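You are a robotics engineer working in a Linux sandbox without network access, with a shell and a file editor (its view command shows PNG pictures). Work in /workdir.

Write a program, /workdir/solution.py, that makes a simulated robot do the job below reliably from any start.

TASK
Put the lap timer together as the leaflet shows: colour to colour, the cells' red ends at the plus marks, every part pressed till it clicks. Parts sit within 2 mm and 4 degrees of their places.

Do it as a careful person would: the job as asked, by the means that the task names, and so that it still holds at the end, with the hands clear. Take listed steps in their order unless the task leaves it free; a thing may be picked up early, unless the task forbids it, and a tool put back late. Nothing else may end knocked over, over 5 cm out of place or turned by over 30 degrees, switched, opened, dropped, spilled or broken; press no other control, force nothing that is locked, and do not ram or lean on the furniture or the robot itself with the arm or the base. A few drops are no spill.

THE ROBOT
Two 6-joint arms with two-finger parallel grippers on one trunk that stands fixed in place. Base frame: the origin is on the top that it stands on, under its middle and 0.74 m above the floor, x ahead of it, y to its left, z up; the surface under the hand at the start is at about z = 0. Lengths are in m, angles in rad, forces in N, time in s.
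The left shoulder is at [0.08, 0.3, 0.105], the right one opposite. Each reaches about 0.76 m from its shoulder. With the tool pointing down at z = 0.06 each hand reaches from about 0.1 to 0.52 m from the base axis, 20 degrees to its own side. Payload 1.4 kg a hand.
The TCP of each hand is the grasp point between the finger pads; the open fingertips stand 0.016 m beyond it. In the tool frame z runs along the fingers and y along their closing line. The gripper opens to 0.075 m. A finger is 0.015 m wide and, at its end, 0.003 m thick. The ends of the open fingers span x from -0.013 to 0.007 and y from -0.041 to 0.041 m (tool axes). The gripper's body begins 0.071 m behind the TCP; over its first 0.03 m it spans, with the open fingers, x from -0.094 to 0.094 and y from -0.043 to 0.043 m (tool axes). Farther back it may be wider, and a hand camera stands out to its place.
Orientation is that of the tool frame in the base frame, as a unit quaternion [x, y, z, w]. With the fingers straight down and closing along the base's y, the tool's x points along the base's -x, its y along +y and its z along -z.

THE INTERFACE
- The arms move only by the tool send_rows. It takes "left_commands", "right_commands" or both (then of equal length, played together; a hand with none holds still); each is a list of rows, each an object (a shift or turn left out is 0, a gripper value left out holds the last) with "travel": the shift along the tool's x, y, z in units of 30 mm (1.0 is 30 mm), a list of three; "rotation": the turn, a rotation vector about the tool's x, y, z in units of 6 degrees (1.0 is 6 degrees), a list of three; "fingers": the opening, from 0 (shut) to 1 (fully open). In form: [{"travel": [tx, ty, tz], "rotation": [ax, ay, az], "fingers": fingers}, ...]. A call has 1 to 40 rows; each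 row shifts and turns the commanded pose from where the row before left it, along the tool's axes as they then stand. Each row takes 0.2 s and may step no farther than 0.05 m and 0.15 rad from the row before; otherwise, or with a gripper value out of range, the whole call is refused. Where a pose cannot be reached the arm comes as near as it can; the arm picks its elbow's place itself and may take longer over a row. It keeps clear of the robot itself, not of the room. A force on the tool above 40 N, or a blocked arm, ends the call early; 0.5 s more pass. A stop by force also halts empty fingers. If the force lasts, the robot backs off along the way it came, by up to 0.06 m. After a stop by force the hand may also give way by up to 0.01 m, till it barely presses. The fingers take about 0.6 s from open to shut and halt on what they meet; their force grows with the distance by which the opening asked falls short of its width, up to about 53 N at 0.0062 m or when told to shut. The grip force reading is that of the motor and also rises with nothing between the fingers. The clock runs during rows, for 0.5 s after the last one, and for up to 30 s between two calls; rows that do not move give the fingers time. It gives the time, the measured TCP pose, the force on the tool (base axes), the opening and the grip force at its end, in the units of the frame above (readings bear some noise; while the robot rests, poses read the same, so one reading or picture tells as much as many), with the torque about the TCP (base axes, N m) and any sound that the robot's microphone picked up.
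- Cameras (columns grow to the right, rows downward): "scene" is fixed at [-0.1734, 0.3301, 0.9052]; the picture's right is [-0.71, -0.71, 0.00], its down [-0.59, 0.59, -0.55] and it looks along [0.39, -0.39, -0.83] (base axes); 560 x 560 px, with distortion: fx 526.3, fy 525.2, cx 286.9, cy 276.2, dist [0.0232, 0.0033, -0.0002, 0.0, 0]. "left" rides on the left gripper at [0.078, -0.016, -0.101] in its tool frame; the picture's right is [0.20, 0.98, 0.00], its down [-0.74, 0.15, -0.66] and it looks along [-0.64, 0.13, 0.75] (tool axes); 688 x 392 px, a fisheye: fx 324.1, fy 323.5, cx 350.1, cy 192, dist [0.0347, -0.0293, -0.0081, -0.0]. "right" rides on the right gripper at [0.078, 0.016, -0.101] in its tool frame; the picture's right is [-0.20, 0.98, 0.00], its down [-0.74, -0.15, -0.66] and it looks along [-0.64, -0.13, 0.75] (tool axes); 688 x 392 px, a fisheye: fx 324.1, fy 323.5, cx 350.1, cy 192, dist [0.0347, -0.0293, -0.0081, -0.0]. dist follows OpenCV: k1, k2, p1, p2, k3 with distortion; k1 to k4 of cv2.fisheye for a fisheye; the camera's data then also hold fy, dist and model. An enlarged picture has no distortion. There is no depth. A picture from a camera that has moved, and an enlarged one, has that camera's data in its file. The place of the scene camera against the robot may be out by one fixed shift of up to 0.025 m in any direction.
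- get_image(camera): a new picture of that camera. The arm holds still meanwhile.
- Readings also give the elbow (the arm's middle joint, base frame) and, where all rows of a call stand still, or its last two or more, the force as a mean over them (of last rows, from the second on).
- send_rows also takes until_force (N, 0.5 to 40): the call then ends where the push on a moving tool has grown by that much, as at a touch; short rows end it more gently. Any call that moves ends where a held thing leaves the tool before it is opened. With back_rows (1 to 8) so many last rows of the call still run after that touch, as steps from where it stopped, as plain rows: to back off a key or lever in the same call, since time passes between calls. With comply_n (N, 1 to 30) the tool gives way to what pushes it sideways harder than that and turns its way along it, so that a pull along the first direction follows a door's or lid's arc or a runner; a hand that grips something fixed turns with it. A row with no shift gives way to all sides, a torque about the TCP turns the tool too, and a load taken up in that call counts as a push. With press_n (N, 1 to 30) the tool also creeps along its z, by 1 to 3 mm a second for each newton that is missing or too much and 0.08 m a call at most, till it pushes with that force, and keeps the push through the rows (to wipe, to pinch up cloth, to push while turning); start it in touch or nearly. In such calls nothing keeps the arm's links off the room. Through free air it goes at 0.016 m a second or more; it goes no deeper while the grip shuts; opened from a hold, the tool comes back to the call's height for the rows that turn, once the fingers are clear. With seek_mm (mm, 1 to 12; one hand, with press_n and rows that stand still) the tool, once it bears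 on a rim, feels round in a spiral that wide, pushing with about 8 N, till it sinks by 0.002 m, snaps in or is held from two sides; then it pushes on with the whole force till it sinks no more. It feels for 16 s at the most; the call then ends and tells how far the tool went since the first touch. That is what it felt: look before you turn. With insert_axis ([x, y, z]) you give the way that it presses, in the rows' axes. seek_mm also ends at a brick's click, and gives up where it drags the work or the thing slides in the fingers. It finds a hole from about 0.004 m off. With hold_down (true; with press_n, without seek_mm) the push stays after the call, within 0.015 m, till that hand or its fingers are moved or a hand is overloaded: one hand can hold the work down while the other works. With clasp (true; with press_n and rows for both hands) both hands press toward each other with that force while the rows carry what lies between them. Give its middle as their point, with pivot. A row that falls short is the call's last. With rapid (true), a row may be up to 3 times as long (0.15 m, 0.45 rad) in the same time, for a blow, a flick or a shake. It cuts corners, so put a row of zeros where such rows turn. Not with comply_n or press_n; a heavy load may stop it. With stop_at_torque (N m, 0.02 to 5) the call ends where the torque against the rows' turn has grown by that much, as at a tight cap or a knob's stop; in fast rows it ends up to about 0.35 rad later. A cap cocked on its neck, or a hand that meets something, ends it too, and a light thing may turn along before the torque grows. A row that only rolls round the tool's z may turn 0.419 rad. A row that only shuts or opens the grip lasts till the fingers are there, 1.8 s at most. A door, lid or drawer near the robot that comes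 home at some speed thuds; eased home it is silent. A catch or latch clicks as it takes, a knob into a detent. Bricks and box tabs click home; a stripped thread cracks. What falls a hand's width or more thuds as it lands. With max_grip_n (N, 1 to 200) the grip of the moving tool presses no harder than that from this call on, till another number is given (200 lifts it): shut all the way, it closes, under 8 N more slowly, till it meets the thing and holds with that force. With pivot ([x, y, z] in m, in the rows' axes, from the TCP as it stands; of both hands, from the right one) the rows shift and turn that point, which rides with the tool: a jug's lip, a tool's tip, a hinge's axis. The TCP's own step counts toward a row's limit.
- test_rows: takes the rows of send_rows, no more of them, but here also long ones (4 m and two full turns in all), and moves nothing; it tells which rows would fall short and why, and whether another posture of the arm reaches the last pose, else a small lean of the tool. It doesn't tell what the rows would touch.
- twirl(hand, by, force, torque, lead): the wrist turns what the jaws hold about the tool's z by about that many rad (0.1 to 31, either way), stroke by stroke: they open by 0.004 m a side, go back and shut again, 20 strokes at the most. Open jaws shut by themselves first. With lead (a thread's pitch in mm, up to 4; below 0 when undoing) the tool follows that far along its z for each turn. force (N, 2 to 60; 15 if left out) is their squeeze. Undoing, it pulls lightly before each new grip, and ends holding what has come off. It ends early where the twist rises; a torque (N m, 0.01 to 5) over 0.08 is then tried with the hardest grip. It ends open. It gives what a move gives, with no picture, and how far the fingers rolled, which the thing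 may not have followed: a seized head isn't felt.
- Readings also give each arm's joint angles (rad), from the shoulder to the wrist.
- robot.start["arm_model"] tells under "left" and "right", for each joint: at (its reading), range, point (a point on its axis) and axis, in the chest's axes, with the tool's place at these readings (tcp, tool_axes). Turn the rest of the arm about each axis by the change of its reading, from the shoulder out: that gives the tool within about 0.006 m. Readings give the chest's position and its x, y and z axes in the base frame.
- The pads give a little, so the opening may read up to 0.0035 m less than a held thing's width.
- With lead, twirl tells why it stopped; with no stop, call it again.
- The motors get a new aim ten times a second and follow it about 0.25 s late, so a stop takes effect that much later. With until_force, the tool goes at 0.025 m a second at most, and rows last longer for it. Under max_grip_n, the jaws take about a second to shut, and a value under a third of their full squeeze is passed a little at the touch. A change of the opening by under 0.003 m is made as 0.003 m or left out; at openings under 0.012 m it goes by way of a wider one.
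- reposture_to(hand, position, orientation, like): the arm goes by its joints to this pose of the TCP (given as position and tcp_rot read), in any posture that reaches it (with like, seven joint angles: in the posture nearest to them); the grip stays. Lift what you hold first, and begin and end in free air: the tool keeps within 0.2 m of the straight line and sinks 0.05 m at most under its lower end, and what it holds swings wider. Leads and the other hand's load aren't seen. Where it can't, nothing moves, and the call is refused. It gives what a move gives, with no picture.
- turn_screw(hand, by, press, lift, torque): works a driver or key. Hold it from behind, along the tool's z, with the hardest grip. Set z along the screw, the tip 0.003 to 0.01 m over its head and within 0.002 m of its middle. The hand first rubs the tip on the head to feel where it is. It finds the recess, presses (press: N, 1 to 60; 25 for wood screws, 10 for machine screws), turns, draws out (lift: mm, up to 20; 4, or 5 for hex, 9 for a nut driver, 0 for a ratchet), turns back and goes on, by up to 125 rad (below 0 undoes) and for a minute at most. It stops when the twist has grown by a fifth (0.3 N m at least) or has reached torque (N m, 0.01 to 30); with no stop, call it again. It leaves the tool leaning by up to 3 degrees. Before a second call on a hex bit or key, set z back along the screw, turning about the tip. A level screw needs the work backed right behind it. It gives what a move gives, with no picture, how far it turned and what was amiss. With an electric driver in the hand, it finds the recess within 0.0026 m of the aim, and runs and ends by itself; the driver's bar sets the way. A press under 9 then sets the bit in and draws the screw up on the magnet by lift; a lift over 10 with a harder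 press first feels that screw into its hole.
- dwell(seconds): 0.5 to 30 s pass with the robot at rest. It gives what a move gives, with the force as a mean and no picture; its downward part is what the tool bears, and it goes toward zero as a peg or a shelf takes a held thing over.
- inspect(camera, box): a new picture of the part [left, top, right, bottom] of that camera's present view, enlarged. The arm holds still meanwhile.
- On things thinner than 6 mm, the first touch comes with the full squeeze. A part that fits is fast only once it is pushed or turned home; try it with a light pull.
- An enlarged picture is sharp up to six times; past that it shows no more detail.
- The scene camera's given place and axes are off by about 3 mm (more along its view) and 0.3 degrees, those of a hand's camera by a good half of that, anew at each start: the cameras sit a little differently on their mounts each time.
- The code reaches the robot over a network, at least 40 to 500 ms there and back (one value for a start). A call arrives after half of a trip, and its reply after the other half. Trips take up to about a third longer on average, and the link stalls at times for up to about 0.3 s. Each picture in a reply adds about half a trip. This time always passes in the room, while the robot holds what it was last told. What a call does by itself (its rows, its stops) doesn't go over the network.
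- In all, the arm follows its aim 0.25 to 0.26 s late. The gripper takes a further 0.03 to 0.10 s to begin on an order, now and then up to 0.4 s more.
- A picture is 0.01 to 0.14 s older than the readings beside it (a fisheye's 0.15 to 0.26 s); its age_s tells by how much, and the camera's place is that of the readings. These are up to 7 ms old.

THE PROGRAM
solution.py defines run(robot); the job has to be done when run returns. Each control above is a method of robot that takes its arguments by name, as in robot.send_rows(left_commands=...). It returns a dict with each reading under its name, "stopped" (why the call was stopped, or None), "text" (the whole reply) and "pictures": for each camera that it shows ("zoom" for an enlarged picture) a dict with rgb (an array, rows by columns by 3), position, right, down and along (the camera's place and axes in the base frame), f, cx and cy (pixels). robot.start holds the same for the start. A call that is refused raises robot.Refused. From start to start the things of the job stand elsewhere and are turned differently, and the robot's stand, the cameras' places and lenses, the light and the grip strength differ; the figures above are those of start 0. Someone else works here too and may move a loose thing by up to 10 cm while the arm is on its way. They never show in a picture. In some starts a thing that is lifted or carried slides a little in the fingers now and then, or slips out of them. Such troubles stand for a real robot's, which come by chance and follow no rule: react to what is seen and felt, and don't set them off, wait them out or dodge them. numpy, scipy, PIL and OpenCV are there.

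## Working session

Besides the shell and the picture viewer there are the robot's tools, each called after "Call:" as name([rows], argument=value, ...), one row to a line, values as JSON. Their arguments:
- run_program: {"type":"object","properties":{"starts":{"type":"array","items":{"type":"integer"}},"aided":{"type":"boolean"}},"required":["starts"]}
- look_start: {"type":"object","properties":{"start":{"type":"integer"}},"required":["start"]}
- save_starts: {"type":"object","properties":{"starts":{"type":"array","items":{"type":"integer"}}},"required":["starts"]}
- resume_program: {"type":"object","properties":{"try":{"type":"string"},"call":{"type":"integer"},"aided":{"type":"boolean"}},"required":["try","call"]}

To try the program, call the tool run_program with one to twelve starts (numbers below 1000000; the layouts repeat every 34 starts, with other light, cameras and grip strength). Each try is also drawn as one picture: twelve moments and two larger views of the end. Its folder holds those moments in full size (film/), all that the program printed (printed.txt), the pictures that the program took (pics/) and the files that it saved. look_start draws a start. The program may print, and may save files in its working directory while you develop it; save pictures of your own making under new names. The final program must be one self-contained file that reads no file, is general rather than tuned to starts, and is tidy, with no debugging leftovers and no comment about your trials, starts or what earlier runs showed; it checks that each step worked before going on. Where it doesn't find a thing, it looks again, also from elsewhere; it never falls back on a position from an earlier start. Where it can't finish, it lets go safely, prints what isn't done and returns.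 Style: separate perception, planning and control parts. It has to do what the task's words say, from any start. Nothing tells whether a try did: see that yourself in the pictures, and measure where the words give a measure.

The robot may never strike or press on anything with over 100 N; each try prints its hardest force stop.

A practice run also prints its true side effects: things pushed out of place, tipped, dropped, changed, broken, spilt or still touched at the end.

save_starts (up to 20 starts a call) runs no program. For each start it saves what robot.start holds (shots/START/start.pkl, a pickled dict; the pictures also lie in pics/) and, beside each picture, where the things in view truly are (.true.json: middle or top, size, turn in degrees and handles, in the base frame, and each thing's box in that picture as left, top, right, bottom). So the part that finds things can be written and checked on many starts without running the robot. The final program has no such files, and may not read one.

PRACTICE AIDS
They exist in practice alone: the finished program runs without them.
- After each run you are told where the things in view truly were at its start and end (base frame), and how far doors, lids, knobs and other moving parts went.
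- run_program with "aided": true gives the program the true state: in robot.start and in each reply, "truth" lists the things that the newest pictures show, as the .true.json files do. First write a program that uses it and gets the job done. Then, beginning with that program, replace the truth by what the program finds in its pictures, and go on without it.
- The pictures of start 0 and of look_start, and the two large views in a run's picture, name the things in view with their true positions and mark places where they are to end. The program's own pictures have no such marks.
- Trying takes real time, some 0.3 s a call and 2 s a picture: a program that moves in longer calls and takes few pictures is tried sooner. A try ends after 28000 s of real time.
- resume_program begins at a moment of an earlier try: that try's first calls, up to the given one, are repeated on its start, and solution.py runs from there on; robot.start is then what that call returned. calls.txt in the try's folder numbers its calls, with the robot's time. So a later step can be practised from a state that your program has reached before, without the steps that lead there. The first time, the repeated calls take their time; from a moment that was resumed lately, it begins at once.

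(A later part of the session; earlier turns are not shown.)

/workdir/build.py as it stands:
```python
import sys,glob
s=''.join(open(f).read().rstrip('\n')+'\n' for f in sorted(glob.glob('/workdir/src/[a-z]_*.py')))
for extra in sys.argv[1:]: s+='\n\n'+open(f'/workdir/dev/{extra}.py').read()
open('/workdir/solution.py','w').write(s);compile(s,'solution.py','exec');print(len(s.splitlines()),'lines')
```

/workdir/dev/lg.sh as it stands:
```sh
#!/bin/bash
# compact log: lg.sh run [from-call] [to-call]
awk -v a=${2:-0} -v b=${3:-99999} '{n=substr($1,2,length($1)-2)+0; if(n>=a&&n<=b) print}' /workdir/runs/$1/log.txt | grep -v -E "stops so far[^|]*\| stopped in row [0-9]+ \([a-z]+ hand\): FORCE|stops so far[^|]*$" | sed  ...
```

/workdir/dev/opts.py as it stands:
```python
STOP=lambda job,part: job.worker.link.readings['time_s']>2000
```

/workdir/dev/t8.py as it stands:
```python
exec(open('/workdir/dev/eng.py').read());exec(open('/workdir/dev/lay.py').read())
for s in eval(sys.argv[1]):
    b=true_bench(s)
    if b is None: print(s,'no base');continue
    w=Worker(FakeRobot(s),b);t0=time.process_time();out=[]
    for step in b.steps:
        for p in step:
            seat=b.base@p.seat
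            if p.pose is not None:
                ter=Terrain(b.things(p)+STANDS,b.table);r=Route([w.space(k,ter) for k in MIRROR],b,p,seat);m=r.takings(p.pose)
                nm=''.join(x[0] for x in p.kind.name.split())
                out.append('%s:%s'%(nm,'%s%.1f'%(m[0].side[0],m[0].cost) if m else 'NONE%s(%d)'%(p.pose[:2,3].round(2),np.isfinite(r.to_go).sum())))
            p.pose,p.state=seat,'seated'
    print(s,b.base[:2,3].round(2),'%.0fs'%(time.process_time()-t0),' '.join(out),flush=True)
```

```bash
cd /workdir; (python dev/t8.py "range(0,17)" > /tmp/t8a.txt 2>&1 &) ; python dev/t8.py "range(17,34)" > /tmp/t8b.txt 2>&1; sleep 20; cat /tmp/t8a.txt /tmp/t8b.txt
```

```text
0 [ 0.3  -0.17] 21s rr:l6.9 yr:r6.4 gr:l7.9 br:l4.0 c:r4.0 c:r0.0 p:r4.3 l:r0.1 ra:r4.2 ya:r4.6 ga:l6.2 ba:r3.3 k:r0.0
1 [0.25 0.08] 19s rr:l8.0 yr:r6.3 gr:l7.0 br:l4.3 c:NONE[ 0.02 -0.14](29) c:r0.0 p:r4.2 l:r0.1 ra:l4.0 ya:l5.9 ga:l5.8 ba:l4.4 k:r0.0
2 [0.3  0.03] 16s rr:l7.2 yr:l7.0 gr:l4.3 br:l6.2 c:l0.0 p:r4.0 l:r0.1 ra:l5.5 ga:l4.0 ba:l3.7 k:r0.0
3 [ 0.25 -0.17] 20s rr:l4.2 yr:l4.5 gr:l6.2 br:r6.2 c:r0.2 c:r0.0 p:r4.1 l:r0.1 ra:r5.9 ya:l5.7 ga:r5.9 ba:l4.1 k:r0.0
4 [0.3  0.13] 17s rr:l4.4 yr:l6.5 gr:l6.6 br:l7.0 c:l0.0 c:r2.2 p:r6.8 l:r3.0 ra:l6.3 ya:l6.6 ga:l4.0 ba:l3.7 k:r0.2
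5 [ 0.3  -0.17] 22s rr:r3.9 yr:l4.5 gr:l7.3 br:l4.3 c:r0.0 c:r0.0 p:r6.0 l:r2.9 ra:r4.3 ya:l4.1 ga:r5.7 ba:r4.7 k:r0.0
6 no base
7 [0.3  0.13] 16s rr:l7.0 yr:l6.5 gr:l7.7 br:l4.8 c:l0.3 c:l0.0 p:r4.0 l:r3.2 ra:l4.8 ya:l3.8 ga:l3.3 ba:l3.6 k:r0.2
8 [ 0.3  -0.17] 20s rr:l7.7 yr:r4.0 gr:l4.0 br:l4.0 c:r0.9 c:r0.0 p:r4.3 l:r0.0 ra:r5.7 ya:r4.1 ga:NONE[ 0.5 -0.1](6) ba:r3.8 k:r0.0
9 [0.3  0.03] 18s rr:l7.0 yr:l6.8 gr:l4.7 br:l4.1 c:r2.5 c:l0.0 p:r4.2 l:r0.1 ra:l4.0 ya:l3.9 ga:l5.8 ba:l4.1 k:r0.0
10 [ 0.25 -0.22] 22s rr:l7.0 yr:l6.5 gr:r4.4 br:r4.3 c:r0.0 c:r0.0 p:r6.7 l:r1.1 ra:l6.6 ya:l3.6 ga:l5.9 ba:l4.0
11 [ 0.25 -0.12] 22s rr:r4.8 yr:l4.7 gr:l7.5 br:l3.9 c:r3.4 p:r6.9 l:r2.5 ra:r5.7 ya:r3.7 ga:r4.3 ba:NONE[ 0.36 -0.11](6) k:r0.0
12 [ 0.3  -0.07] 19s rr:l6.9 yr:l7.0 gr:l7.3 br:r3.8 c:r0.1 c:r0.0 p:l4.4 l:r0.0 ra:l3.4 ya:r4.6 ga:l6.3 ba:r4.6 k:r0.0
13 [0.3  0.13] 19s rr:l4.0 yr:l4.5 gr:l6.8 br:l6.5 c:l0.0 c:r0.0 p:l4.1 l:r3.3 ra:l6.6 ya:l4.7 ga:l3.6 ba:l3.4 k:r0.2
14 [ 0.3  -0.17] 23s rr:r6.1 yr:r6.4 gr:r4.2 br:r6.0 c:r0.6 c:r0.0 p:r7.1 l:r2.7 ra:l4.2 ya:r3.5 ga:r6.7 ba:r3.9 k:r0.0
15 [0.3  0.13] 14s rr:l6.7 yr:l6.5 gr:l6.5 br:l4.4 c:l0.0 c:r0.1 l:r3.6 ra:l4.7 ya:l6.3 ga:l5.9 ba:l3.9 k:r0.2
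17 [0.3  0.13] 19s rr:l7.1 yr:l4.2 gr:l4.1 br:l5.1 c:l0.0 c:l0.0 p:r7.1 l:r1.1 ra:l4.1 ya:l6.3 ga:l6.6 ba:l3.3 k:l0.0
18 [0.3  0.13] 18s rr:l3.9 yr:l4.7 gr:l3.9 br:r3.9 c:l0.0 c:l0.7 p:l4.0 l:r1.1 ra:l3.8 ya:l3.6 ga:l6.8 ba:l4.3
19 [0.3  0.03] 17s rr:l6.8 gr:l3.8 br:l7.1 c:l0.2 c:r0.2 p:r6.4 l:r2.6 ra:r7.3 ya:l6.3 ga:l3.6 ba:r6.0 k:r0.0
20 [0.3  0.03] 20s rr:l6.4 yr:l4.3 gr:l6.9 br:l4.6 c:l0.2 c:r2.2 p:r7.5 l:r2.5 ra:l6.4 ya:l6.4 ga:l4.2 ba:l3.6 k:r0.1
21 [ 0.3  -0.07] 18s rr:l6.6 yr:l4.1 gr:l6.3 c:r3.0 c:NONE[ 0.24 -0.27](32) p:l3.9 l:r0.0 ra:r4.5 ya:l6.9 ga:l5.4 ba:r5.9 k:r0.0
22 [ 0.3  -0.12] 20s rr:l7.0 yr:l6.6 gr:l4.1 br:r4.4 c:r0.8 c:r0.0 p:r6.3 l:r0.3 ra:r6.4 ya:l4.2 ga:l5.6 ba:r3.3 k:r0.0
23 [0.3  0.03] 20s rr:l4.3 yr:r5.7 gr:l4.3 br:l4.2 c:r2.8 c:r0.0 p:r6.4 l:r0.1 ra:l5.7 ya:l3.9 ga:l6.0 ba:r6.7 k:r0.0
24 [0.3  0.13] 18s rr:l4.4 yr:l6.3 gr:l4.4 br:l6.4 c:l0.0 c:l2.4 p:r7.2 l:r3.6 ra:l4.0 ya:l3.6 ga:l6.2 k:l0.0
25 [0.3  0.13] 19s rr:r4.9 yr:l4.4 gr:l4.2 br:l6.4 c:r2.6 c:l0.0 p:l6.1 l:r1.1 ra:l3.6 ya:l4.1 ga:l3.7 ba:l3.8 k:r0.2
26 no base
27 [0.3  0.03] 17s yr:l6.8 gr:l6.5 br:l4.3 c:l1.3 c:r0.0 p:r6.2 l:r3.0 ra:l6.9 ya:l3.7 ga:l5.7 ba:l4.7
28 [ 0.3  -0.07] 22s rr:r6.6 yr:r6.2 gr:r4.9 br:l6.3 c:l0.0 c:r3.1 p:r6.7 l:r0.0 ra:r5.9 ya:l6.6 ga:r5.9 ba:l4.6 k:r0.0
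29 [0.3  0.03] 20s rr:l7.0 yr:NONE[0.31 0.46](11) gr:l6.7 br:l6.2 c:r2.9 c:r0.0 p:r6.7 l:r0.1 ra:l3.8 ya:l6.1 ga:l5.8 ba:l6.5 k:r0.0
30 [0.3  0.13] 17s rr:l7.0 yr:l7.7 gr:l7.2 br:l6.1 c:l1.3 c:l0.0 p:r5.2 l:r1.2 ra:l4.0 ya:l3.7 ga:l4.1 ba:l3.4 k:l0.0
31 no base
32 [0.3  0.13] 18s rr:l6.0 yr:l4.2 gr:l4.4 br:l6.5 c:l0.0 c:l0.0 p:r4.2 l:r1.1 ra:l6.3 ya:NONE[0.49 0.29](6) ga:l6.1 ba:l5.8 k:l0.0
33 [ 0.3  -0.17] 22s rr:l7.4 yr:l6.8 gr:l6.7 br:r6.1 c:r3.3 c:r0.6 p:r6.7 l:r1.1 ra:r4.0 ya:l4.0 ga:r3.9 ba:r5.9 k:r0.0
```

```bash
cd /workdir; echo "STOP=lambda job,part: job.worker.link.readings['time_s']>2300" > dev/opts.py; python build.py x_common xj
```

```text
2549 lines
```

Call:
run_program(starts=[1,8,11,20])

```text
start 1: the program ran to its end; ended at 1107 s after 597 calls; force stops 0; side effects: none; picture: runs/022_start1/film.png
truly, at the start (base frame, m): red receiver middle [0.431, 0.301, 0.011], turned -2.0 degrees; yellow receiver middle [0.139, 0.11, 0.011], turned -30.0 degrees; green receiver middle [0.424, 0.411, 0.011], turned -63.0 degrees; blue receiver middle [0.374, 0.328, 0.011], turned 152.0 degrees; purple cell middle [0.022, -0.135, 0.009], turned -74.0 degrees; purple cell middle [0.254, -0.213, 0.009], turned -110.0 degrees; processor module middle [0.157, -0.241, 0.014], turned -2.0 degrees; grey timer lid middle [0.422, -0.24, 0.024], turned 147.0 degrees; red stub aerial middle [0.279, 0.398, 0.008], turned 120.0 degrees; yellow stub aerial middle [0.264, 0.278, 0.008], turned -174.0 degrees; green stub aerial middle [0.326, 0.277, 0.02], turned -88.0 degrees; blue stub aerial middle [0.428, 0.236, 0.008], turned 91.0 degrees; orange menu knob middle [0.26, -0.353, 0.008], turned -137.0 degrees; peg block middle [0.33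, 0.335, 0.011], turned -90.0 degrees; leaflet middle [0.559, 0.12, 0.133], turned -90.0 degrees; timer base middle [0.25, 0.08, 0.016], turned -90.0 degrees
truly, at the end (base frame, m): red receiver middle [0.284, 0.152, 0.037], turned -90.0 degrees; yellow receiver middle [0.284, 0.104, 0.037], turned -89.0 degrees; green receiver middle [0.284, 0.056, 0.037], turned -90.0 degrees; blue receiver middle [0.284, 0.008, 0.037], turned -90.0 degrees; purple cell middle [0.216, 0.018, 0.027], turned -90.0 degrees; purple cell middle [0.216, 0.142, 0.027], turned -90.0 degrees; processor module middle [0.166, -0.332, 0.014], turned -2.0 degrees; grey timer lid middle [0.422, -0.24, 0.024], turned 147.0 degrees; red stub aerial middle [0.279, 0.398, 0.008], turned 120.0 degrees; yellow stub aerial middle [0.264, 0.278, 0.008], turned -174.0 degrees; green stub aerial middle [0.326, 0.277, 0.02], turned -88.0 degrees; blue stub aerial middle [0.428, 0.236, 0.008], turned 91.0 degrees; orange menu knob middle [0.26, -0.353, 0.008], turned -137.0 degrees; peg block middle [0.33, 0.335, 0.011], turned -90.0 degrees; cell rest middle [0.207, -0.11, 0.004], turned -90.0 degrees; timer base middle [0.25, 0.08, 0.016], turned -90.0 degrees
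RESULT gave up the processor has been taken up again and again
RESULT ['processor', 'lid', 'red aerial', 'yellow aerial', 'green aerial', 'blue aerial', 'knob'] troubles 22 cpu 245

start 8: the program ran to its end; ended at 1289 s after 722 calls; force stops 0; side effects: none; picture: runs/022_start8/film.png
truly, at the start (base frame, m): red receiver middle [0.485, 0.264, 0.011], turned -26.0 degrees; yellow receiver middle [0.175, -0.166, 0.011], turned -67.0 degrees; green receiver middle [0.215, 0.02, 0.011], turned 113.0 degrees; blue receiver middle [0.124, 0.096, 0.011], turned 31.0 degrees; purple cell middle [0.161, -0.332, 0.009], turned 68.0 degrees; purple cell middle [0.294, -0.433, 0.009], turned -108.0 degrees; processor module middle [0.165, -0.408, 0.014], turned -34.0 degrees; grey timer lid middle [0.411, -0.442, 0.024], turned -89.0 degrees; red stub aerial middle [0.431, -0.234, 0.008], turned -40.0 degrees; yellow stub aerial middle [0.306, 0.223, 0.008], turned -172.0 degrees; green stub aerial middle [0.472, -0.094, 0.008], turned 78.0 degrees; blue stub aerial middle [0.464, -0.268, 0.008], turned 22.0 degrees; orange menu knob middle [0.23, -0.458, 0.008], turned 100.0 degrees; cell rest middle [0.257, -0.36, 0.004], turned -90.0 degrees; peg block middle [0.38, 0.085, 0.011], turned -90.0 degrees; timer base middle [0.3, -0.17, 0.016], turned -90.0 degrees
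truly, at the end (base frame, m): red receiver middle [0.334, -0.098, 0.038], turned -90.0 degrees; yellow receiver middle [0.334, -0.146, 0.037], turned -90.0 degrees; green receiver middle [0.334, -0.194, 0.037], turned -91.0 degrees; processor module middle [0.266, -0.17, 0.036], turned -90.0 degrees; grey timer lid middle [0.3, -0.17, 0.037], turned -90.0 degrees; red stub aerial middle [0.342, -0.098, 0.081], turned -60.0 degrees; yellow stub aerial middle [0.342, -0.146, 0.08], turned 166.0 degrees; green stub aerial middle [0.472, -0.094, 0.008], turned 78.0 degrees; blue stub aerial middle [0.342, -0.242, 0.08], turned 90.0 degrees; orange menu knob middle [0.23, -0.458, 0.008], turned 100.0 degrees; cell rest middle [0.257, -0.36, 0.004], turned -90.0 degrees; timer base middle [0.3, -0.17, 0.016], turned -90.0 degrees; peg block middle [0.38, 0.085, 0.011], turned -90.0 degrees; leaflet middle [0.6, -0.135, 0.133], turned -92.0 degrees
RESULT gave up the green aerial has been taken up again and again
RESULT ['green aerial', 'knob'] troubles 14 cpu 253

start 11: the program ran to its end; ended at 2281 s after 1258 calls; force stops 0; side effects: none; picture: runs/022_start11/film.png
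truly, at the start (base frame, m): red receiver middle [0.405, -0.014, 0.011], turned -88.0 degrees; yellow receiver middle [0.09, -0.084, 0.011], turned 80.0 degrees; green receiver middle [0.393, 0.205, 0.011], turned -89.0 degrees; blue receiver middle [0.193, 0.039, 0.011], turned 77.0 degrees; purple cell middle [-0.035, -0.289, 0.009], turned 113.0 degrees; processor module middle [0.116, -0.168, 0.014], turned -45.0 degrees; grey timer lid middle [0.415, -0.441, 0.024], turned -50.0 degrees; red stub aerial middle [0.346, -0.139, 0.008], turned -12.0 degrees; yellow stub aerial middle [0.161, 0.148, 0.008], turned -144.0 degrees; green stub aerial middle [0.406, 0.1, 0.008], turned 116.0 degrees; blue stub aerial middle [0.397, -0.11, 0.008], turned -179.0 degrees; orange menu knob middle [0.195, -0.542, 0.008], turned -44.0 degrees; peg block middle [0.33, 0.135, 0.011], turned -90.0 degrees; cell rest middle [0.207, -0.31, 0.004], turned -90.0 degrees; timer base middle [0.25, -0.12, 0.016], turned -90.0 degrees; leaflet middle [0.564, -0.081, 0.133], turned -92.0 degrees
truly, at the end (base frame, m): red receiver middle [0.284, -0.048, 0.038], turned -90.0 degrees; yellow receiver middle [0.284, -0.096, 0.038], turned -91.0 degrees; green receiver middle [0.284, -0.144, 0.037], turned -91.0 degrees; processor module middle [0.216, -0.12, 0.036], turned -90.0 degrees; grey timer lid middle [0.25, -0.12, 0.038], turned -89.0 degrees; red stub aerial middle [0.292, -0.048, 0.081], turned -155.0 degrees; yellow stub aerial middle [0.292, -0.096, 0.081], turned -59.0 degrees; green stub aerial middle [0.406, 0.1, 0.008], turned 116.0 degrees; blue stub aerial middle [0.292, -0.192, 0.08], turned 67.0 degrees; orange menu knob middle [0.195, -0.542, 0.008], turned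 -44.0 degrees; cell rest middle [0.207, -0.31, 0.004], turned -90.0 degrees; timer base middle [0.25, -0.12, 0.016], turned -90.0 degrees; peg block middle [0.33, 0.135, 0.011], turned -90.0 degrees; leaflet middle [0.564, -0.081, 0.133], turned -92.0 degrees
RESULT gave up the green aerial has been taken up again and again
RESULT ['green aerial', 'knob'] troubles 26 cpu 512

start 20: the program ran to its end; ended at 1645 s after 931 calls; force stops 0; side effects: none; picture: runs/022_start20/film.png
truly, at the start (base frame, m): red receiver middle [0.308, 0.229, 0.011], turned -46.0 degrees; yellow receiver middle [0.452, 0.269, 0.011], turned 180.0 degrees; green receiver middle [0.202, 0.44, 0.011], turned -178.0 degrees; blue receiver middle [0.225, 0.33, 0.011], turned -79.0 degrees; purple cell middle [0.086, -0.058, 0.009], turned -66.0 degrees; purple cell middle [0.346, -0.173, 0.009], turned -3.0 degrees; processor module middle [0.22, -0.428, 0.014], turned -1.0 degrees; grey timer lid middle [0.427, -0.33, 0.024], turned 22.0 degrees; red stub aerial middle [0.479, 0.363, 0.008], turned -33.0 degrees; yellow stub aerial middle [0.436, 0.343, 0.008], turned -53.0 degrees; green stub aerial middle [0.271, 0.193, 0.008], turned 115.0 degrees; blue stub aerial middle [0.234, 0.267, 0.008], turned 56.0 degrees; orange menu knob middle [0.078, -0.159, 0.008], turned -154.0 degrees; peg block middle [0.38, 0.285, 0.011], turned -90.0 degrees; leaflet middle [0.604, 0.092, 0.133], turned -92.0 degrees; timer base middle [0.3, 0.03, 0.016], turned -90.0 degrees
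truly, at the end (base frame, m): red receiver middle [0.334, 0.102, 0.037], turned -90.0 degrees; yellow receiver middle [0.334, 0.054, 0.037], turned -91.0 degrees; green receiver middle [0.334, 0.006, 0.037], turned -90.0 degrees; blue receiver middle [0.334, -0.042, 0.037], turned -89.0 degrees; processor module middle [0.266, 0.03, 0.036], turned -90.0 degrees; grey timer lid middle [0.3, 0.03, 0.037], turned -90.0 degrees; red stub aerial middle [0.342, 0.102, 0.08], turned -180.0 degrees; yellow stub aerial middle [0.342, 0.054, 0.08], turned 15.0 degrees; green stub aerial middle [0.139, 0.112, 0.033], turned 33.0 degrees; blue stub aerial middle [0.342, -0.042, 0.08], turned -15.0 degrees; orange menu knob middle [0.078, -0.159, 0.008], turned -154.0 degrees; peg block middle [0.38, 0.285, 0.011], turned -90.0 degrees; cell rest middle [0.161, -0.058, 0.004], turned -91.0 degrees; timer base middle [0.3, 0.03, 0.016], turned -90.0 degrees
RESULT gave up the green aerial can't be made out in the fingers
RESULT ['green aerial', 'knob'] troubles 12 cpu 346
```

```bash
cd /workdir; for s in 1 8 11 20; do echo "--- $s"; grep "Trouble\|heard: [pt]" runs/022_start$s/log.txt | cut -c1-150; done
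```

```text
--- 1
[145] Trouble: the left arm was stopped: stopped in row 7 (left hand): the held thing left the tool; the commanded pose is now the measured one
[189] Trouble: the red receiver has been taken up again and again
[282] Trouble: the blue receiver did not go into its seat
[475] Trouble: nothing round the cell can be moved
[478] Trouble: nothing round the cell can be moved
[481] Trouble: nothing round the cell can be moved
[491] Trouble: nothing round the cell can be moved
[494] Trouble: nothing round the cell can be moved
[494] Trouble: the cell has been taken up again and again
[497] Trouble: nothing round the cell can be moved
[556] Trouble: the processor is not where it was seen
[562] Trouble: the hand can't go down to the processor
[566] Trouble: nothing round the processor can be moved
[569] Trouble: nothing round the processor can be moved
[575] Trouble: the hand can't go down to the processor
[575] Trouble: the processor has been taken up again and again
[579] Trouble: nothing round the processor can be moved
[582] Trouble: nothing round the processor can be moved
[588] Trouble: the hand can't go down to the processor
[592] Trouble: nothing round the processor can be moved
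[595] Trouble: nothing round the processor can be moved
[595] Trouble: the processor has been taken up again and again
--- 8
[446] Trouble: the green aerial is not where it was seen
[453] Trouble: the green aerial is not where it was seen
[464] Trouble: the green aerial is not where it was seen
[475] Trouble: the green aerial is not where it was seen
[652] Trouble: the yellow aerial can't be made out in the fingers
[686] Trouble: the yellow aerial did not go into its seat
[705] Trouble: nothing round the green aerial can be moved
[705] Trouble: the green aerial has been taken up again and again
[708] Trouble: nothing round the green aerial can be moved
[711] Trouble: nothing round the green aerial can be moved
[714] Trouble: nothing round the green aerial can be moved
[717] Trouble: nothing round the green aerial can be moved
[720] Trouble: nothing round the green aerial can be moved
[720] Trouble: the green aerial has been taken up again and again
--- 11
[129] Trouble: the red receiver is not where it was seen
[461] Trouble: the right arm was stopped: a pose was out of reach
[474] Trouble: the right arm was stopped: a pose was out of reach
[488] Trouble: the right arm was stopped: a pose was out of reach
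[648] Trouble: the processor has been taken up again and again
[804]    send_rows: heard: pop
[829] Trouble: the fingers did not get round the red aerial
[843] Trouble: the fingers did not get round the red aerial
[880] Trouble: the right arm was stopped: stopped in row 4 (right hand): the held thing left the tool; the commanded pose is now the measured one
[907] Trouble: the red aerial has been taken up again and again
[943] Trouble: the right arm was stopped: stopped in row 22 (right hand): the held thing left the tool; the commanded pose is now the measured one
[1025] Trouble: the yellow aerial is not where it was seen
[1029] Trouble: the yellow aerial is not where it was seen
[1075] Trouble: the yellow aerial did not go into its seat
[1099] Trouble: the green aerial is not where it was seen
[1111] Trouble: the green aerial is not where it was seen
[1118] Trouble: the green aerial is not where it was seen
[1125] Trouble: the green aerial is not where it was seen
[1140] Trouble: the green aerial is not where it was seen
[1143] Trouble: the green aerial has been taken up again and again
[1147] Trouble: the green aerial is not where it was seen
[1161] Trouble: the green aerial is not where it was seen
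[1209] Trouble: the red aerial did not go into its seat
[1229] Trouble: the green aerial is not where it was seen
[1240] Trouble: the green aerial is not where it was seen
[1251] Trouble: the green aerial is not where it was seen
[1256] Trouble: the green aerial has been taken up again and again
--- 20
[691] Trouble: the left arm was stopped: stopped in row 4 (left hand): the held thing left the tool; the commanded pose is now the measured one
[733] Trouble: the green aerial can't be made out in the fingers
[759] Trouble: the green aerial can't be made out in the fingers
[786] Trouble: the green aerial has been taken up again and again
[859] Trouble: the green aerial can't be made out in the fingers
[872] Trouble: the green aerial is not where it was seen
[876] Trouble: the green aerial is not where it was seen
[883] Trouble: the green aerial is not where it was seen
[890] Trouble: the green aerial is not where it was seen
[893] Trouble: the green aerial has been taken up again and again
[897] Trouble: the green aerial is not where it was seen
[921] Trouble: the green aerial can't be made out in the fingers
```

View /workdir/runs/022_start8/film.png

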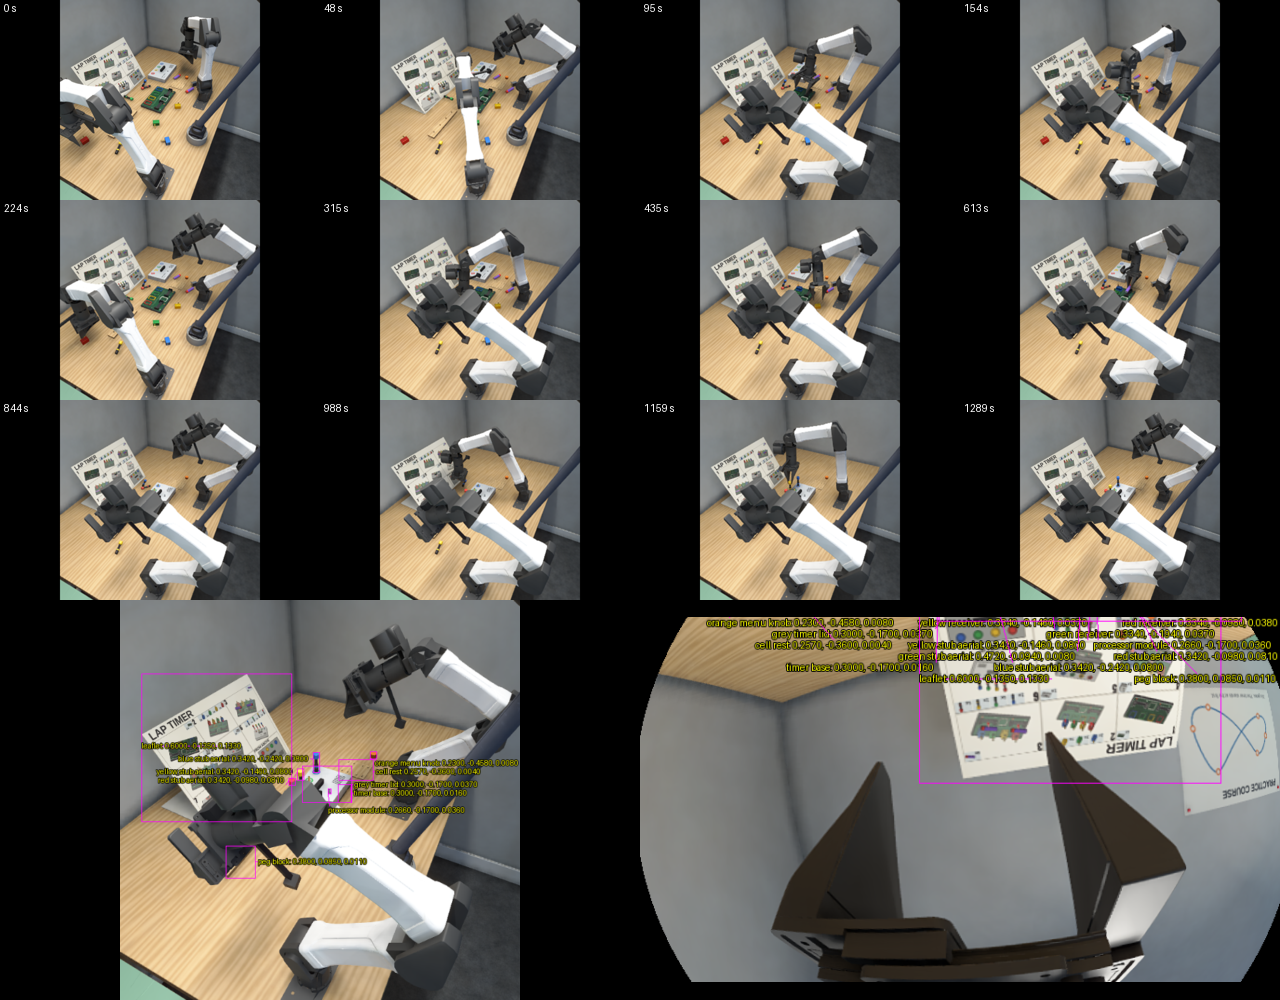

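```bash
cd /workdir; W=150 dev/lg.sh 022_start8 430 722 | grep -v "timer \|above" | head -170
```

```text
[431] seat lid right cost 0.0 tool [0.3 -0.172 0.062] [0.005 -0.004 -1.] w 0.013 0.027
[432] in hand 15380 15380 q0.94 f0.98 [-0.3 0.4 0. -0. -0.1 0.]
[432] off by [-1.4 0. 30.1 -0.2 0.3 -0.1]
[433] off by [0.1 0.2 1.4 -0. 0.2 -0.2]
[438] touch [0.3 -0.5 1.6 0. -0.1 0.3] False
[439] send_rows: heard: snap | stopped in row 3 (right hand): FORCE
[439] press 10 [0.8 -0.5 0.1 -0. -0.3 0.3] True
[441] == green aerial loose t 785 cpu 161
[445] examine green aerial [400, 395, -531, 401, -269, 402, -243] q0.60 f0.77 None
[446] Trouble: the green aerial is not where it was seen
[446] == green aerial loose t 794 cpu 166
[449] found [('green aerial', [473.0, -100.0, 9.0])] lost []
[449] == green aerial loose t 802 cpu 169
[452] examine green aerial [372, 372, -528, 375, -298, 376, -226] q0.60 f0.75 None
[453] Trouble: the green aerial is not where it was seen
[453] == green aerial loose t 810 cpu 174
[456] found [('green aerial', [473.0, -100.0, 9.0])] lost []
[456] == green aerial loose t 818 cpu 176
[463] examine green aerial [364, 355, -496, 263, 341, -110, -540] q0.55 f0.77 None
[464] Trouble: the green aerial is not where it was seen
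[464] == green aerial loose t 834 cpu 182
[469] found [('green aerial', [472.0, -98.0, 9.0])] lost []
[469] == green aerial loose t 849 cpu 184
[474] examine green aerial [358, 350, -496, 291, 365, -419, -131] q0.55 f0.77 None
[475] Trouble: the green aerial is not where it was seen
[475] == red aerial loose t 862 cpu 189
[480] examine red aerial [1130, 1130, 1129, 1130, -40, -224, -129] q0.90 f0.96 [2. -2. 0. -0. -0.2 1.8]
[480] take red aerial right cost 5.9 tool [0.422 -0.254 0.018] [-0.029 -0. -1.] w 0.014 0.028
[488] sank False [-1.2 1.7 -0.2 -0.1 -0.1 0.1] width 0.0126
[490] in hand 606 606 q0.74 f0.95 [-0.4 0.2 -0.9 0. 0.5 0.5]
[490] == red aerial held t 890 cpu 193
[493] set down right cost 5.9 tool [0.41 -0.303 0.017] [-0.047 -0.005 -0.999] up [0.999 0. 0.04]
[496] == red aerial loose t 906 cpu 194
[500] examine red aerial [971, 971, 971, 58, -241, -68, -239] q0.84 f0.89 [-2.5 0.3 0.8 0.1 0. -0.]
[500] take red aerial right cost 3.5 tool [0.407 -0.35 0.017] [0.466 -0. -0.885] w 0.018 0.032
[508] sank False [0.8 0.6 0.8 0.1 0.3 -0.1] width 0.0164
[510] in hand 942 942 q0.81 f0.88 [1.1 -0.1 -0.5 -0.1 0.2 0.2]
[510] == red aerial held t 924 cpu 197
[513] set down right cost 3.2 tool [0.406 -0.326 0.064] [-0.867 -0.002 -0.498] up [0. 0. 1.]
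[516] == red aerial loose t 940 cpu 198
[520] examine red aerial [679, 714, 679, -102, -186, -262, -130] q0.88 f0.96 [0.6 3.3 2.1 0.2 -0.8 -0.]
[520] take red aerial right cost 0.1 tool [0.411 -0.316 0.067] [-0.151 -0.007 -0.988] w 0.018 0.032
[528] sank False [-0.9 -1.2 0.4 0.2 -0. -0.2] width 0.0166
[530] in hand 543 543 q0.70 f0.82 [-0.1 0.5 0.1 -0.1 -0.5 0.]
[530] == red aerial held t 958 cpu 201
[533] seat red aerial right cost 0.0 tool [0.343 -0.102 0.111] [-0.128 0.004 -0.992] w 0.018 0.032
[534] in hand 581 581 q0.71 f0.86 [-0.2 -0.4 -0.1 0.2 -0. -0.]
[535] off by [-2.3 0.1 1.3 0.2 0.4 0.]
[540] touch [0.2 -0.6 3.4 0.2 -0.5 -0.] False
[541] press 10 [-0.1 -0.4 3. 0.2 -0.5 0.] False
[542] send_rows: heard: snap, pop | stopped in row 4 (right hand): FORCE
[542] press 16 [-0.2 -0.2 2.7 0.4 -0.5 -0.] True
[544] == blue aerial loose t 976 cpu 202
[548] examine blue aerial [997, 1008, 987, 991, 33, -20, -56] q0.84 f0.91 [0.3 0.8 0.8 0.4 0.1 -0.4]
[548] take blue aerial right cost 5.5 tool [0.459 -0.252 0.018] [0.03 0. -1.] w 0.014 0.028
[556] sank False [0.1 1.4 1.3 -0. -0.2 0.2] width 0.0124
[558] in hand 850 850 q0.74 f0.93 [0.9 0.3 -0.6 -0. -0.2 -0.4]
[558] == blue aerial held t 996 cpu 205
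[561] set down right cost 5.4 tool [0.43 -0.217 0.018] [0.045 -0.004 -0.999] up [0.999 0. 0.04]
[564] == blue aerial loose t 1006 cpu 206
[568] examine blue aerial [517, 517, 517, -268, 10, 5, -235] q0.61 f0.89 [-0.4 -0.2 -0.3 0.4 0. 0.1]
[568] found [('green aerial', [473.0, -101.0, 8.0])] lost []
[568] take blue aerial right cost 3.2 tool [0.43 -0.27 0.018] [-0.617 -0. -0.787] w 0.018 0.032
[576] sank False [0.3 -0.5 0.7 0. -0. 0.1] width 0.016
[578] in hand 373 373 q0.71 f0.82 [0.1 -0.2 -0.2 -0. -0. -0.]
[578] == blue aerial held t 1026 cpu 211
[582] set down right cost 2.8 tool [0.43 -0.218 0.061] [0.765 0.001 -0.644] up [0. 0. 1.]
[585] == blue aerial loose t 1044 cpu 212
[589] examine blue aerial [598, 620, 613, -417, -418, -389, -441] q0.82 f0.94 [0.5 3. 2.3 0.3 -0.5 -0.1]
[589] take blue aerial right cost 0.0 tool [0.431 -0.205 0.067] [-0.007 -0.006 -1.] w 0.018 0.032
[597] sank False [0.5 -1.1 1.9 0.1 -0.2 -0.1] width 0.0166
[599] in hand 573 568 q0.74 f0.93 [0.3 -0.2 0.4 0.4 -0.7 0.]
[599] == blue aerial held t 1065 cpu 215
[602] seat blue aerial right cost 0.0 tool [0.341 -0.249 0.112] [0.008 0.006 -1.] w 0.018 0.032
[603] in hand 496 496 q0.60 f0.93 [0.1 -0.2 -0. 0.1 -0. -0.]
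[604] off by [-1.9 -2.6 1.2 -0.6 0.4 -0.]
[606] off by [-0.2 0.8 1.6 0. -0.1 -0.]
[611] touch [-0.9 -0.3 3.3 -0. 0.1 -0.1] False
[612] send_rows: heard: snap | stopped in row 3 (right hand): FORCE
[612] press 10 [-0.7 -0.2 2. -0.2 -0. 0.] True
[614] == yellow aerial loose t 1088 cpu 217
[618] examine yellow aerial [505, 508, 505, -55, -14, -192, -346] q0.65 f0.85 [2.6 -0.3 2.8 0.5 0.1 0.5]
[618] take yellow aerial right cost 4.3 tool [0.316 0.196 0.018] [-0.63 -0. -0.776] w 0.018 0.032
[626] sank False [-1.1 -0.7 -0.5 0.2 -0.3 -0.1] width 0.0162
[628] in hand 253 253 q0.43 f0.87 [-1.1 -0.3 -1.1 -0.4 -0.4 -0.5]
[628] == yellow aerial held t 1114 cpu 225
[631] set down right cost 3.8 tool [0.261 0.08 0.063] [0.764 -0.001 -0.645] up [0. 0. 1.]
[634] == yellow aerial loose t 1131 cpu 226
[638] examine yellow aerial [490, 496, 488] q0.77 f0.90 [0. -0.4 1. 0.6 0.1 0.]
[638] take yellow aerial right cost 0.1 tool [0.273 0.076 0.067] [0.148 0.006 -0.989] w 0.018 0.032
[646] sank False [0.4 -0.5 -0.4 0.1 -0. 0.2] width 0.0166
[648] in hand 441 441 q0.60 f0.89 [0.6 0.6 -0.4 -0.9 0.5 -0.1]
[648] == yellow aerial held t 1154 cpu 228
[651] seat yellow aerial right cost 0.0 tool [0.344 -0.154 0.109] [0.131 -0.014 -0.991] w 0.018 0.032
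[652] in hand 232 232 q0.39 f0.82 [-0. -0.5 -0.1 0.3 -0.1 0.]
[652] Trouble: the yellow aerial can't be made out in the fingers
[653] == yellow aerial held t 1165 cpu 233
[657] set down right cost 2.5 tool [0.216 0.08 0.065] [0.131 -0.014 -0.991] up [0. 0. 1.]
[660] == yellow aerial loose t 1186 cpu 234
[664] examine yellow aerial [679, 679, 668, -399, -501, -406, -421] q0.82 f0.95 [-0.4 -0.1 0.4 0.6 0.2 -0.]
[664] take yellow aerial right cost 0.1 tool [0.221 0.079 0.067] [-0.134 0.009 -0.991] w 0.018 0.032
[672] sank False [-0.8 0.6 1.2 -0. 0.1 0.2] width 0.0162
[674] in hand 594 585 q0.72 f0.91 [1.9 0.4 -1.7 -0.3 -0.1 0.]
[674] == yellow aerial held t 1207 cpu 237
[677] seat yellow aerial right cost 0.0 tool [0.342 -0.148 0.11] [-0.134 -0.008 -0.991] w 0.018 0.032
[678] in hand 544 517 q0.70 f0.86 [-0.7 -0.3 1.1 0.1 -1.1 -0.]
[679] off by [-1. -0.3 -1.1 0.9 -0.1 0.]
[684] touch [0.1 -0.1 12.9 -0.1 -0.3 -0.2] False
[686] send_rows: the right tool went since the first touch: [0.0001, -0.0003, 0.0]
[686] seek [0.7 -1.5 12.2 -0.1 -0.2 -0.4] False
[686] Trouble: the yellow aerial did not go into its seat
[688] == yellow aerial held t 1242 cpu 238
[691] seat yellow aerial right cost 0.0 tool [0.342 -0.148 0.111] [-0.115 -0.006 -0.993] w 0.018 0.032
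[692] in hand 592 592 q0.69 f0.88 [-0. -0.1 0.2 0.3 -0.2 -0.]
[693] off by [-0.3 -1.5 -0.9 -0.3 0.1 -0.]
[698] touch [-0.3 0.4 2.6 0. -0.4 0.1] False
[699] send_rows: heard: snap | stopped in row 3 (right hand): FORCE
[699] press 10 [0.1 0.1 1.4 0.1 -0.4 0.1] True
[701] == green aerial loose t 1256 cpu 240
[705] examine green aerial [872, 893, 851, 84, 807, 71, 66] q0.82 f0.81 [-0.4 0.8 0.3 -5.7 0.9 0.4]
[705] Trouble: nothing round the green aerial can be moved
[705] == green aerial loose t 1261 cpu 242
[705] Trouble: the green aerial has been taken up again and again
[705] == green aerial loose t 1261 cpu 242
[708] examine green aerial [846, 922, 894, 83, 84, 898, 69] q0.83 f0.81 [-0.2 -0.4 0.7 -6.6 0.6 0.3]
[708] Trouble: nothing round the green aerial can be moved
[708] == green aerial loose t 1266 cpu 244
[711] examine green aerial [921, 922, 880, 88, 875, 88, 83] q0.83 f0.82 [-0.2 0.8 1.1 -5.5 0.4 0.4]
[711] Trouble: nothing round the green aerial can be moved
[711] == green aerial loose t 1269 cpu 246
[714] examine green aerial [860, 855, 874, 79, 72, 869, 69] q0.82 f0.79 [0. -0.3 0.7 12.8 -0.8 -0.7]
[714] Trouble: nothing round the green aerial can be moved
[714] == green aerial loose t 1273 cpu 248
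[717] examine green aerial [841, 919, 898, 94, 76, 897, 64] q0.84 f0.80 [0.7 -1.6 0.7 -6. 0.5 0.2]
[717] Trouble: nothing round the green aerial can be moved
[717] == green aerial loose t 1277 cpu 250
[720] examine green aerial [842, 845, 873, 96, 66, 832, 69] q0.81 f0.80 [0. -0.8 1. 15.2 -1.1 -0.8]
[720] Trouble: nothing round the green aerial can be moved
[720] == green aerial loose t 1281 cpu 253
[720] Trouble: the green aerial has been taken up again and again
[720] RESULT gave up the green aerial has been taken up again and again
[722] RESULT ['green aerial', 'knob'] troubles 14 cpu 253
```

```bash
cd /workdir; W=150 dev/lg.sh 022_start11 735 850 | grep -v "above" | head -90; awk '{n=substr($1,2,length($1)-2)+0; if(n>=803&&n<=805) print}' runs/022_start11/log.txt | cut -c1-220; grep -n "^80[2-6]\|^ *80[2-6]" runs/022_start11/calls.txt | cut -c1-250
```

```text
[736] send_rows: the right tool went since the first touch: [0.0001, 0.0005, -0.0001]
[736] seek [-0.3 0.6 2.3 -1.8 -0.3 -0.8] False
[737] press 10 [-0.2 -0.2 3.3 -1.9 -0.3 -0.7] False
[738] press 16 [-0.1 -0.4 3.3 -1.8 -0.4 -0.7] False
[739] press 22 [-0.3 -0.3 3.2 -1.7 -0.5 -0.5] False
[741] == processor placed t 1336 cpu 323
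[746] timer 0.54 832 [0.3 -0.1 -0.3 0.2 0.5 -0.1] [0.17 0.08 0.22 0.15 0.23 0.07]
[750] send_rows: heard: snap | stopped in row 7 (right hand): FORCE
[750] prod touch [0.9 -1.9 0.6 0.3 0.2 -0.3] True
[751] == lid loose t 1350 cpu 324
[755] examine lid [19394, 19394] q0.97 f0.98 [0.4 1.1 0.2 -0.2 0. -0.]
[755] take lid right cost 2.5 tool [0.417 -0.443 0.051] [-0.007 -0.004 -1.] w 0.013 0.027
[763] sank False [0.1 0.3 -0.5 -0. -0.1 0.2] width 0.0133
[765] in hand 16636 16550 q0.95 f0.98 [0.2 -0.4 0.4 -0.1 0.1 -0.2]
[765] == lid held t 1368 cpu 326
[768] set down right cost 2.5 tool [0.38 -0.417 0.05] [-0.002 -0.001 -1.] up [0. 0. 1.]
[771] == lid loose t 1382 cpu 327
[775] examine lid [19268, 19251] q0.98 f0.99 [-0.5 -1.5 0.5 -0.4 -0.1 -0.5]
[775] found [] lost ['knob']
[775] take lid right cost 0.0 tool [0.379 -0.423 0.051] [-0.007 0.002 -1.] w 0.013 0.027
[783] sank False [0.4 -1.6 0.8 0.2 0.1 -0.] width 0.0133
[785] in hand 15913 15913 q0.95 f0.99 [-0.6 -1. 0.7 0.1 -0.2 0.]
[785] == lid held t 1403 cpu 329
[789] timer 0.44 577 [-1.7 3.4 -2.7 0. 0.2 0.2] [0.65 0.4 1.17 0.43 0.52 0.26]
[792] seat lid right cost 0.0 tool [0.247 -0.116 0.064] [0.006 0.001 -1.] w 0.013 0.027
[793] in hand 15377 15310 q0.94 f0.97 [-1. 0.7 3.9 -0.3 -0.8 -0.2]
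[793] off by [1.1 -2.2 28.4 0.6 0.4 0.1]
[794] off by [-0.7 0.4 0.1 0.1 -0.1 -0.2]
[799] touch [-0.6 -1.8 20.9 0.2 -0.1 -0.1] False
[801] send_rows: the right tool went since the first touch: [-0.0008, 0.0009, 0.0005]
[801] seek [-1.2 0.1 3.8 0.2 -1.8 0.8] False
[802] press 10 [-0.3 -2. 3.6 -0.4 -2.3 0.7] False
[803] send_rows: heard: snap | stopped in row 3 (right hand): FORCE
[803] press 16 [-0.1 -2. 2.5 -0.3 -2.5 0.7] True
[804] send_rows: heard: pop
[810] timer 0.91 583 [0.3 0.5 1.1 0.1 0.2 0.5] [0.06 0.09 0.12 0.12 0.14 0.05]
[814] send_rows: heard: snap | stopped in row 7 (right hand): FORCE
[814] prod touch [-0.2 -1.1 0. 0.1 -0.4 0.2] True
[815] == red aerial loose t 1460 cpu 334
[819] examine red aerial [1090, 1088, 1091, 1118, 24, 32, -211] q0.89 f0.96 [2.9 1.6 -0.9 0.3 4.4 0.1]
[819] take red aerial right cost 5.7 tool [0.346 -0.132 0.019] [-0.035 -0. -0.999] w 0.0096 0.0236
[827] sank False [-0.4 0.7 0.3 0.1 0.3 -0.1] width 0.0157
[829] Trouble: the fingers did not get round the red aerial
[829] == red aerial loose t 1482 cpu 339
[833] examine red aerial [1174, 1174, 1157, 1132, 160, 59, -362] q0.92 f0.95 [0.2 1. -1.2 0. -0. 0.2]
[833] take red aerial right cost 6.2 tool [0.346 -0.131 0.019] [-0.035 -0. -0.999] w 0.0096 0.0236
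[841] sank False [0.7 0.2 -0.1 -0.1 -0. -0.1] width 0.0161
[843] Trouble: the fingers did not get round the red aerial
[843] == red aerial loose t 1503 cpu 344
[847] examine red aerial [1140, 1141, 1124, 1125, 138, 57, -316] q0.90 f0.94 [0.9 -0.3 -1.1 0.1 0. -0.7]
[847] take red aerial right cost 7.3 tool [0.347 -0.132 0.019] [-0.036 0. -0.999] w 0.0096 0.0236
[803]    send_rows: heard: snap | stopped in row 3 (right hand): FORCE
[803]    press 16 [-0.1 -2.   2.5 -0.3 -2.5  0.7] True
[804]    send_rows: heard: pop
802:802 1443.9 s send_rows
803:803 1445.2 s send_rows
804:804 1446.2 s send_rows
805:805 1448.6 s send_rows
806:806 1449.7 s send_rows
```

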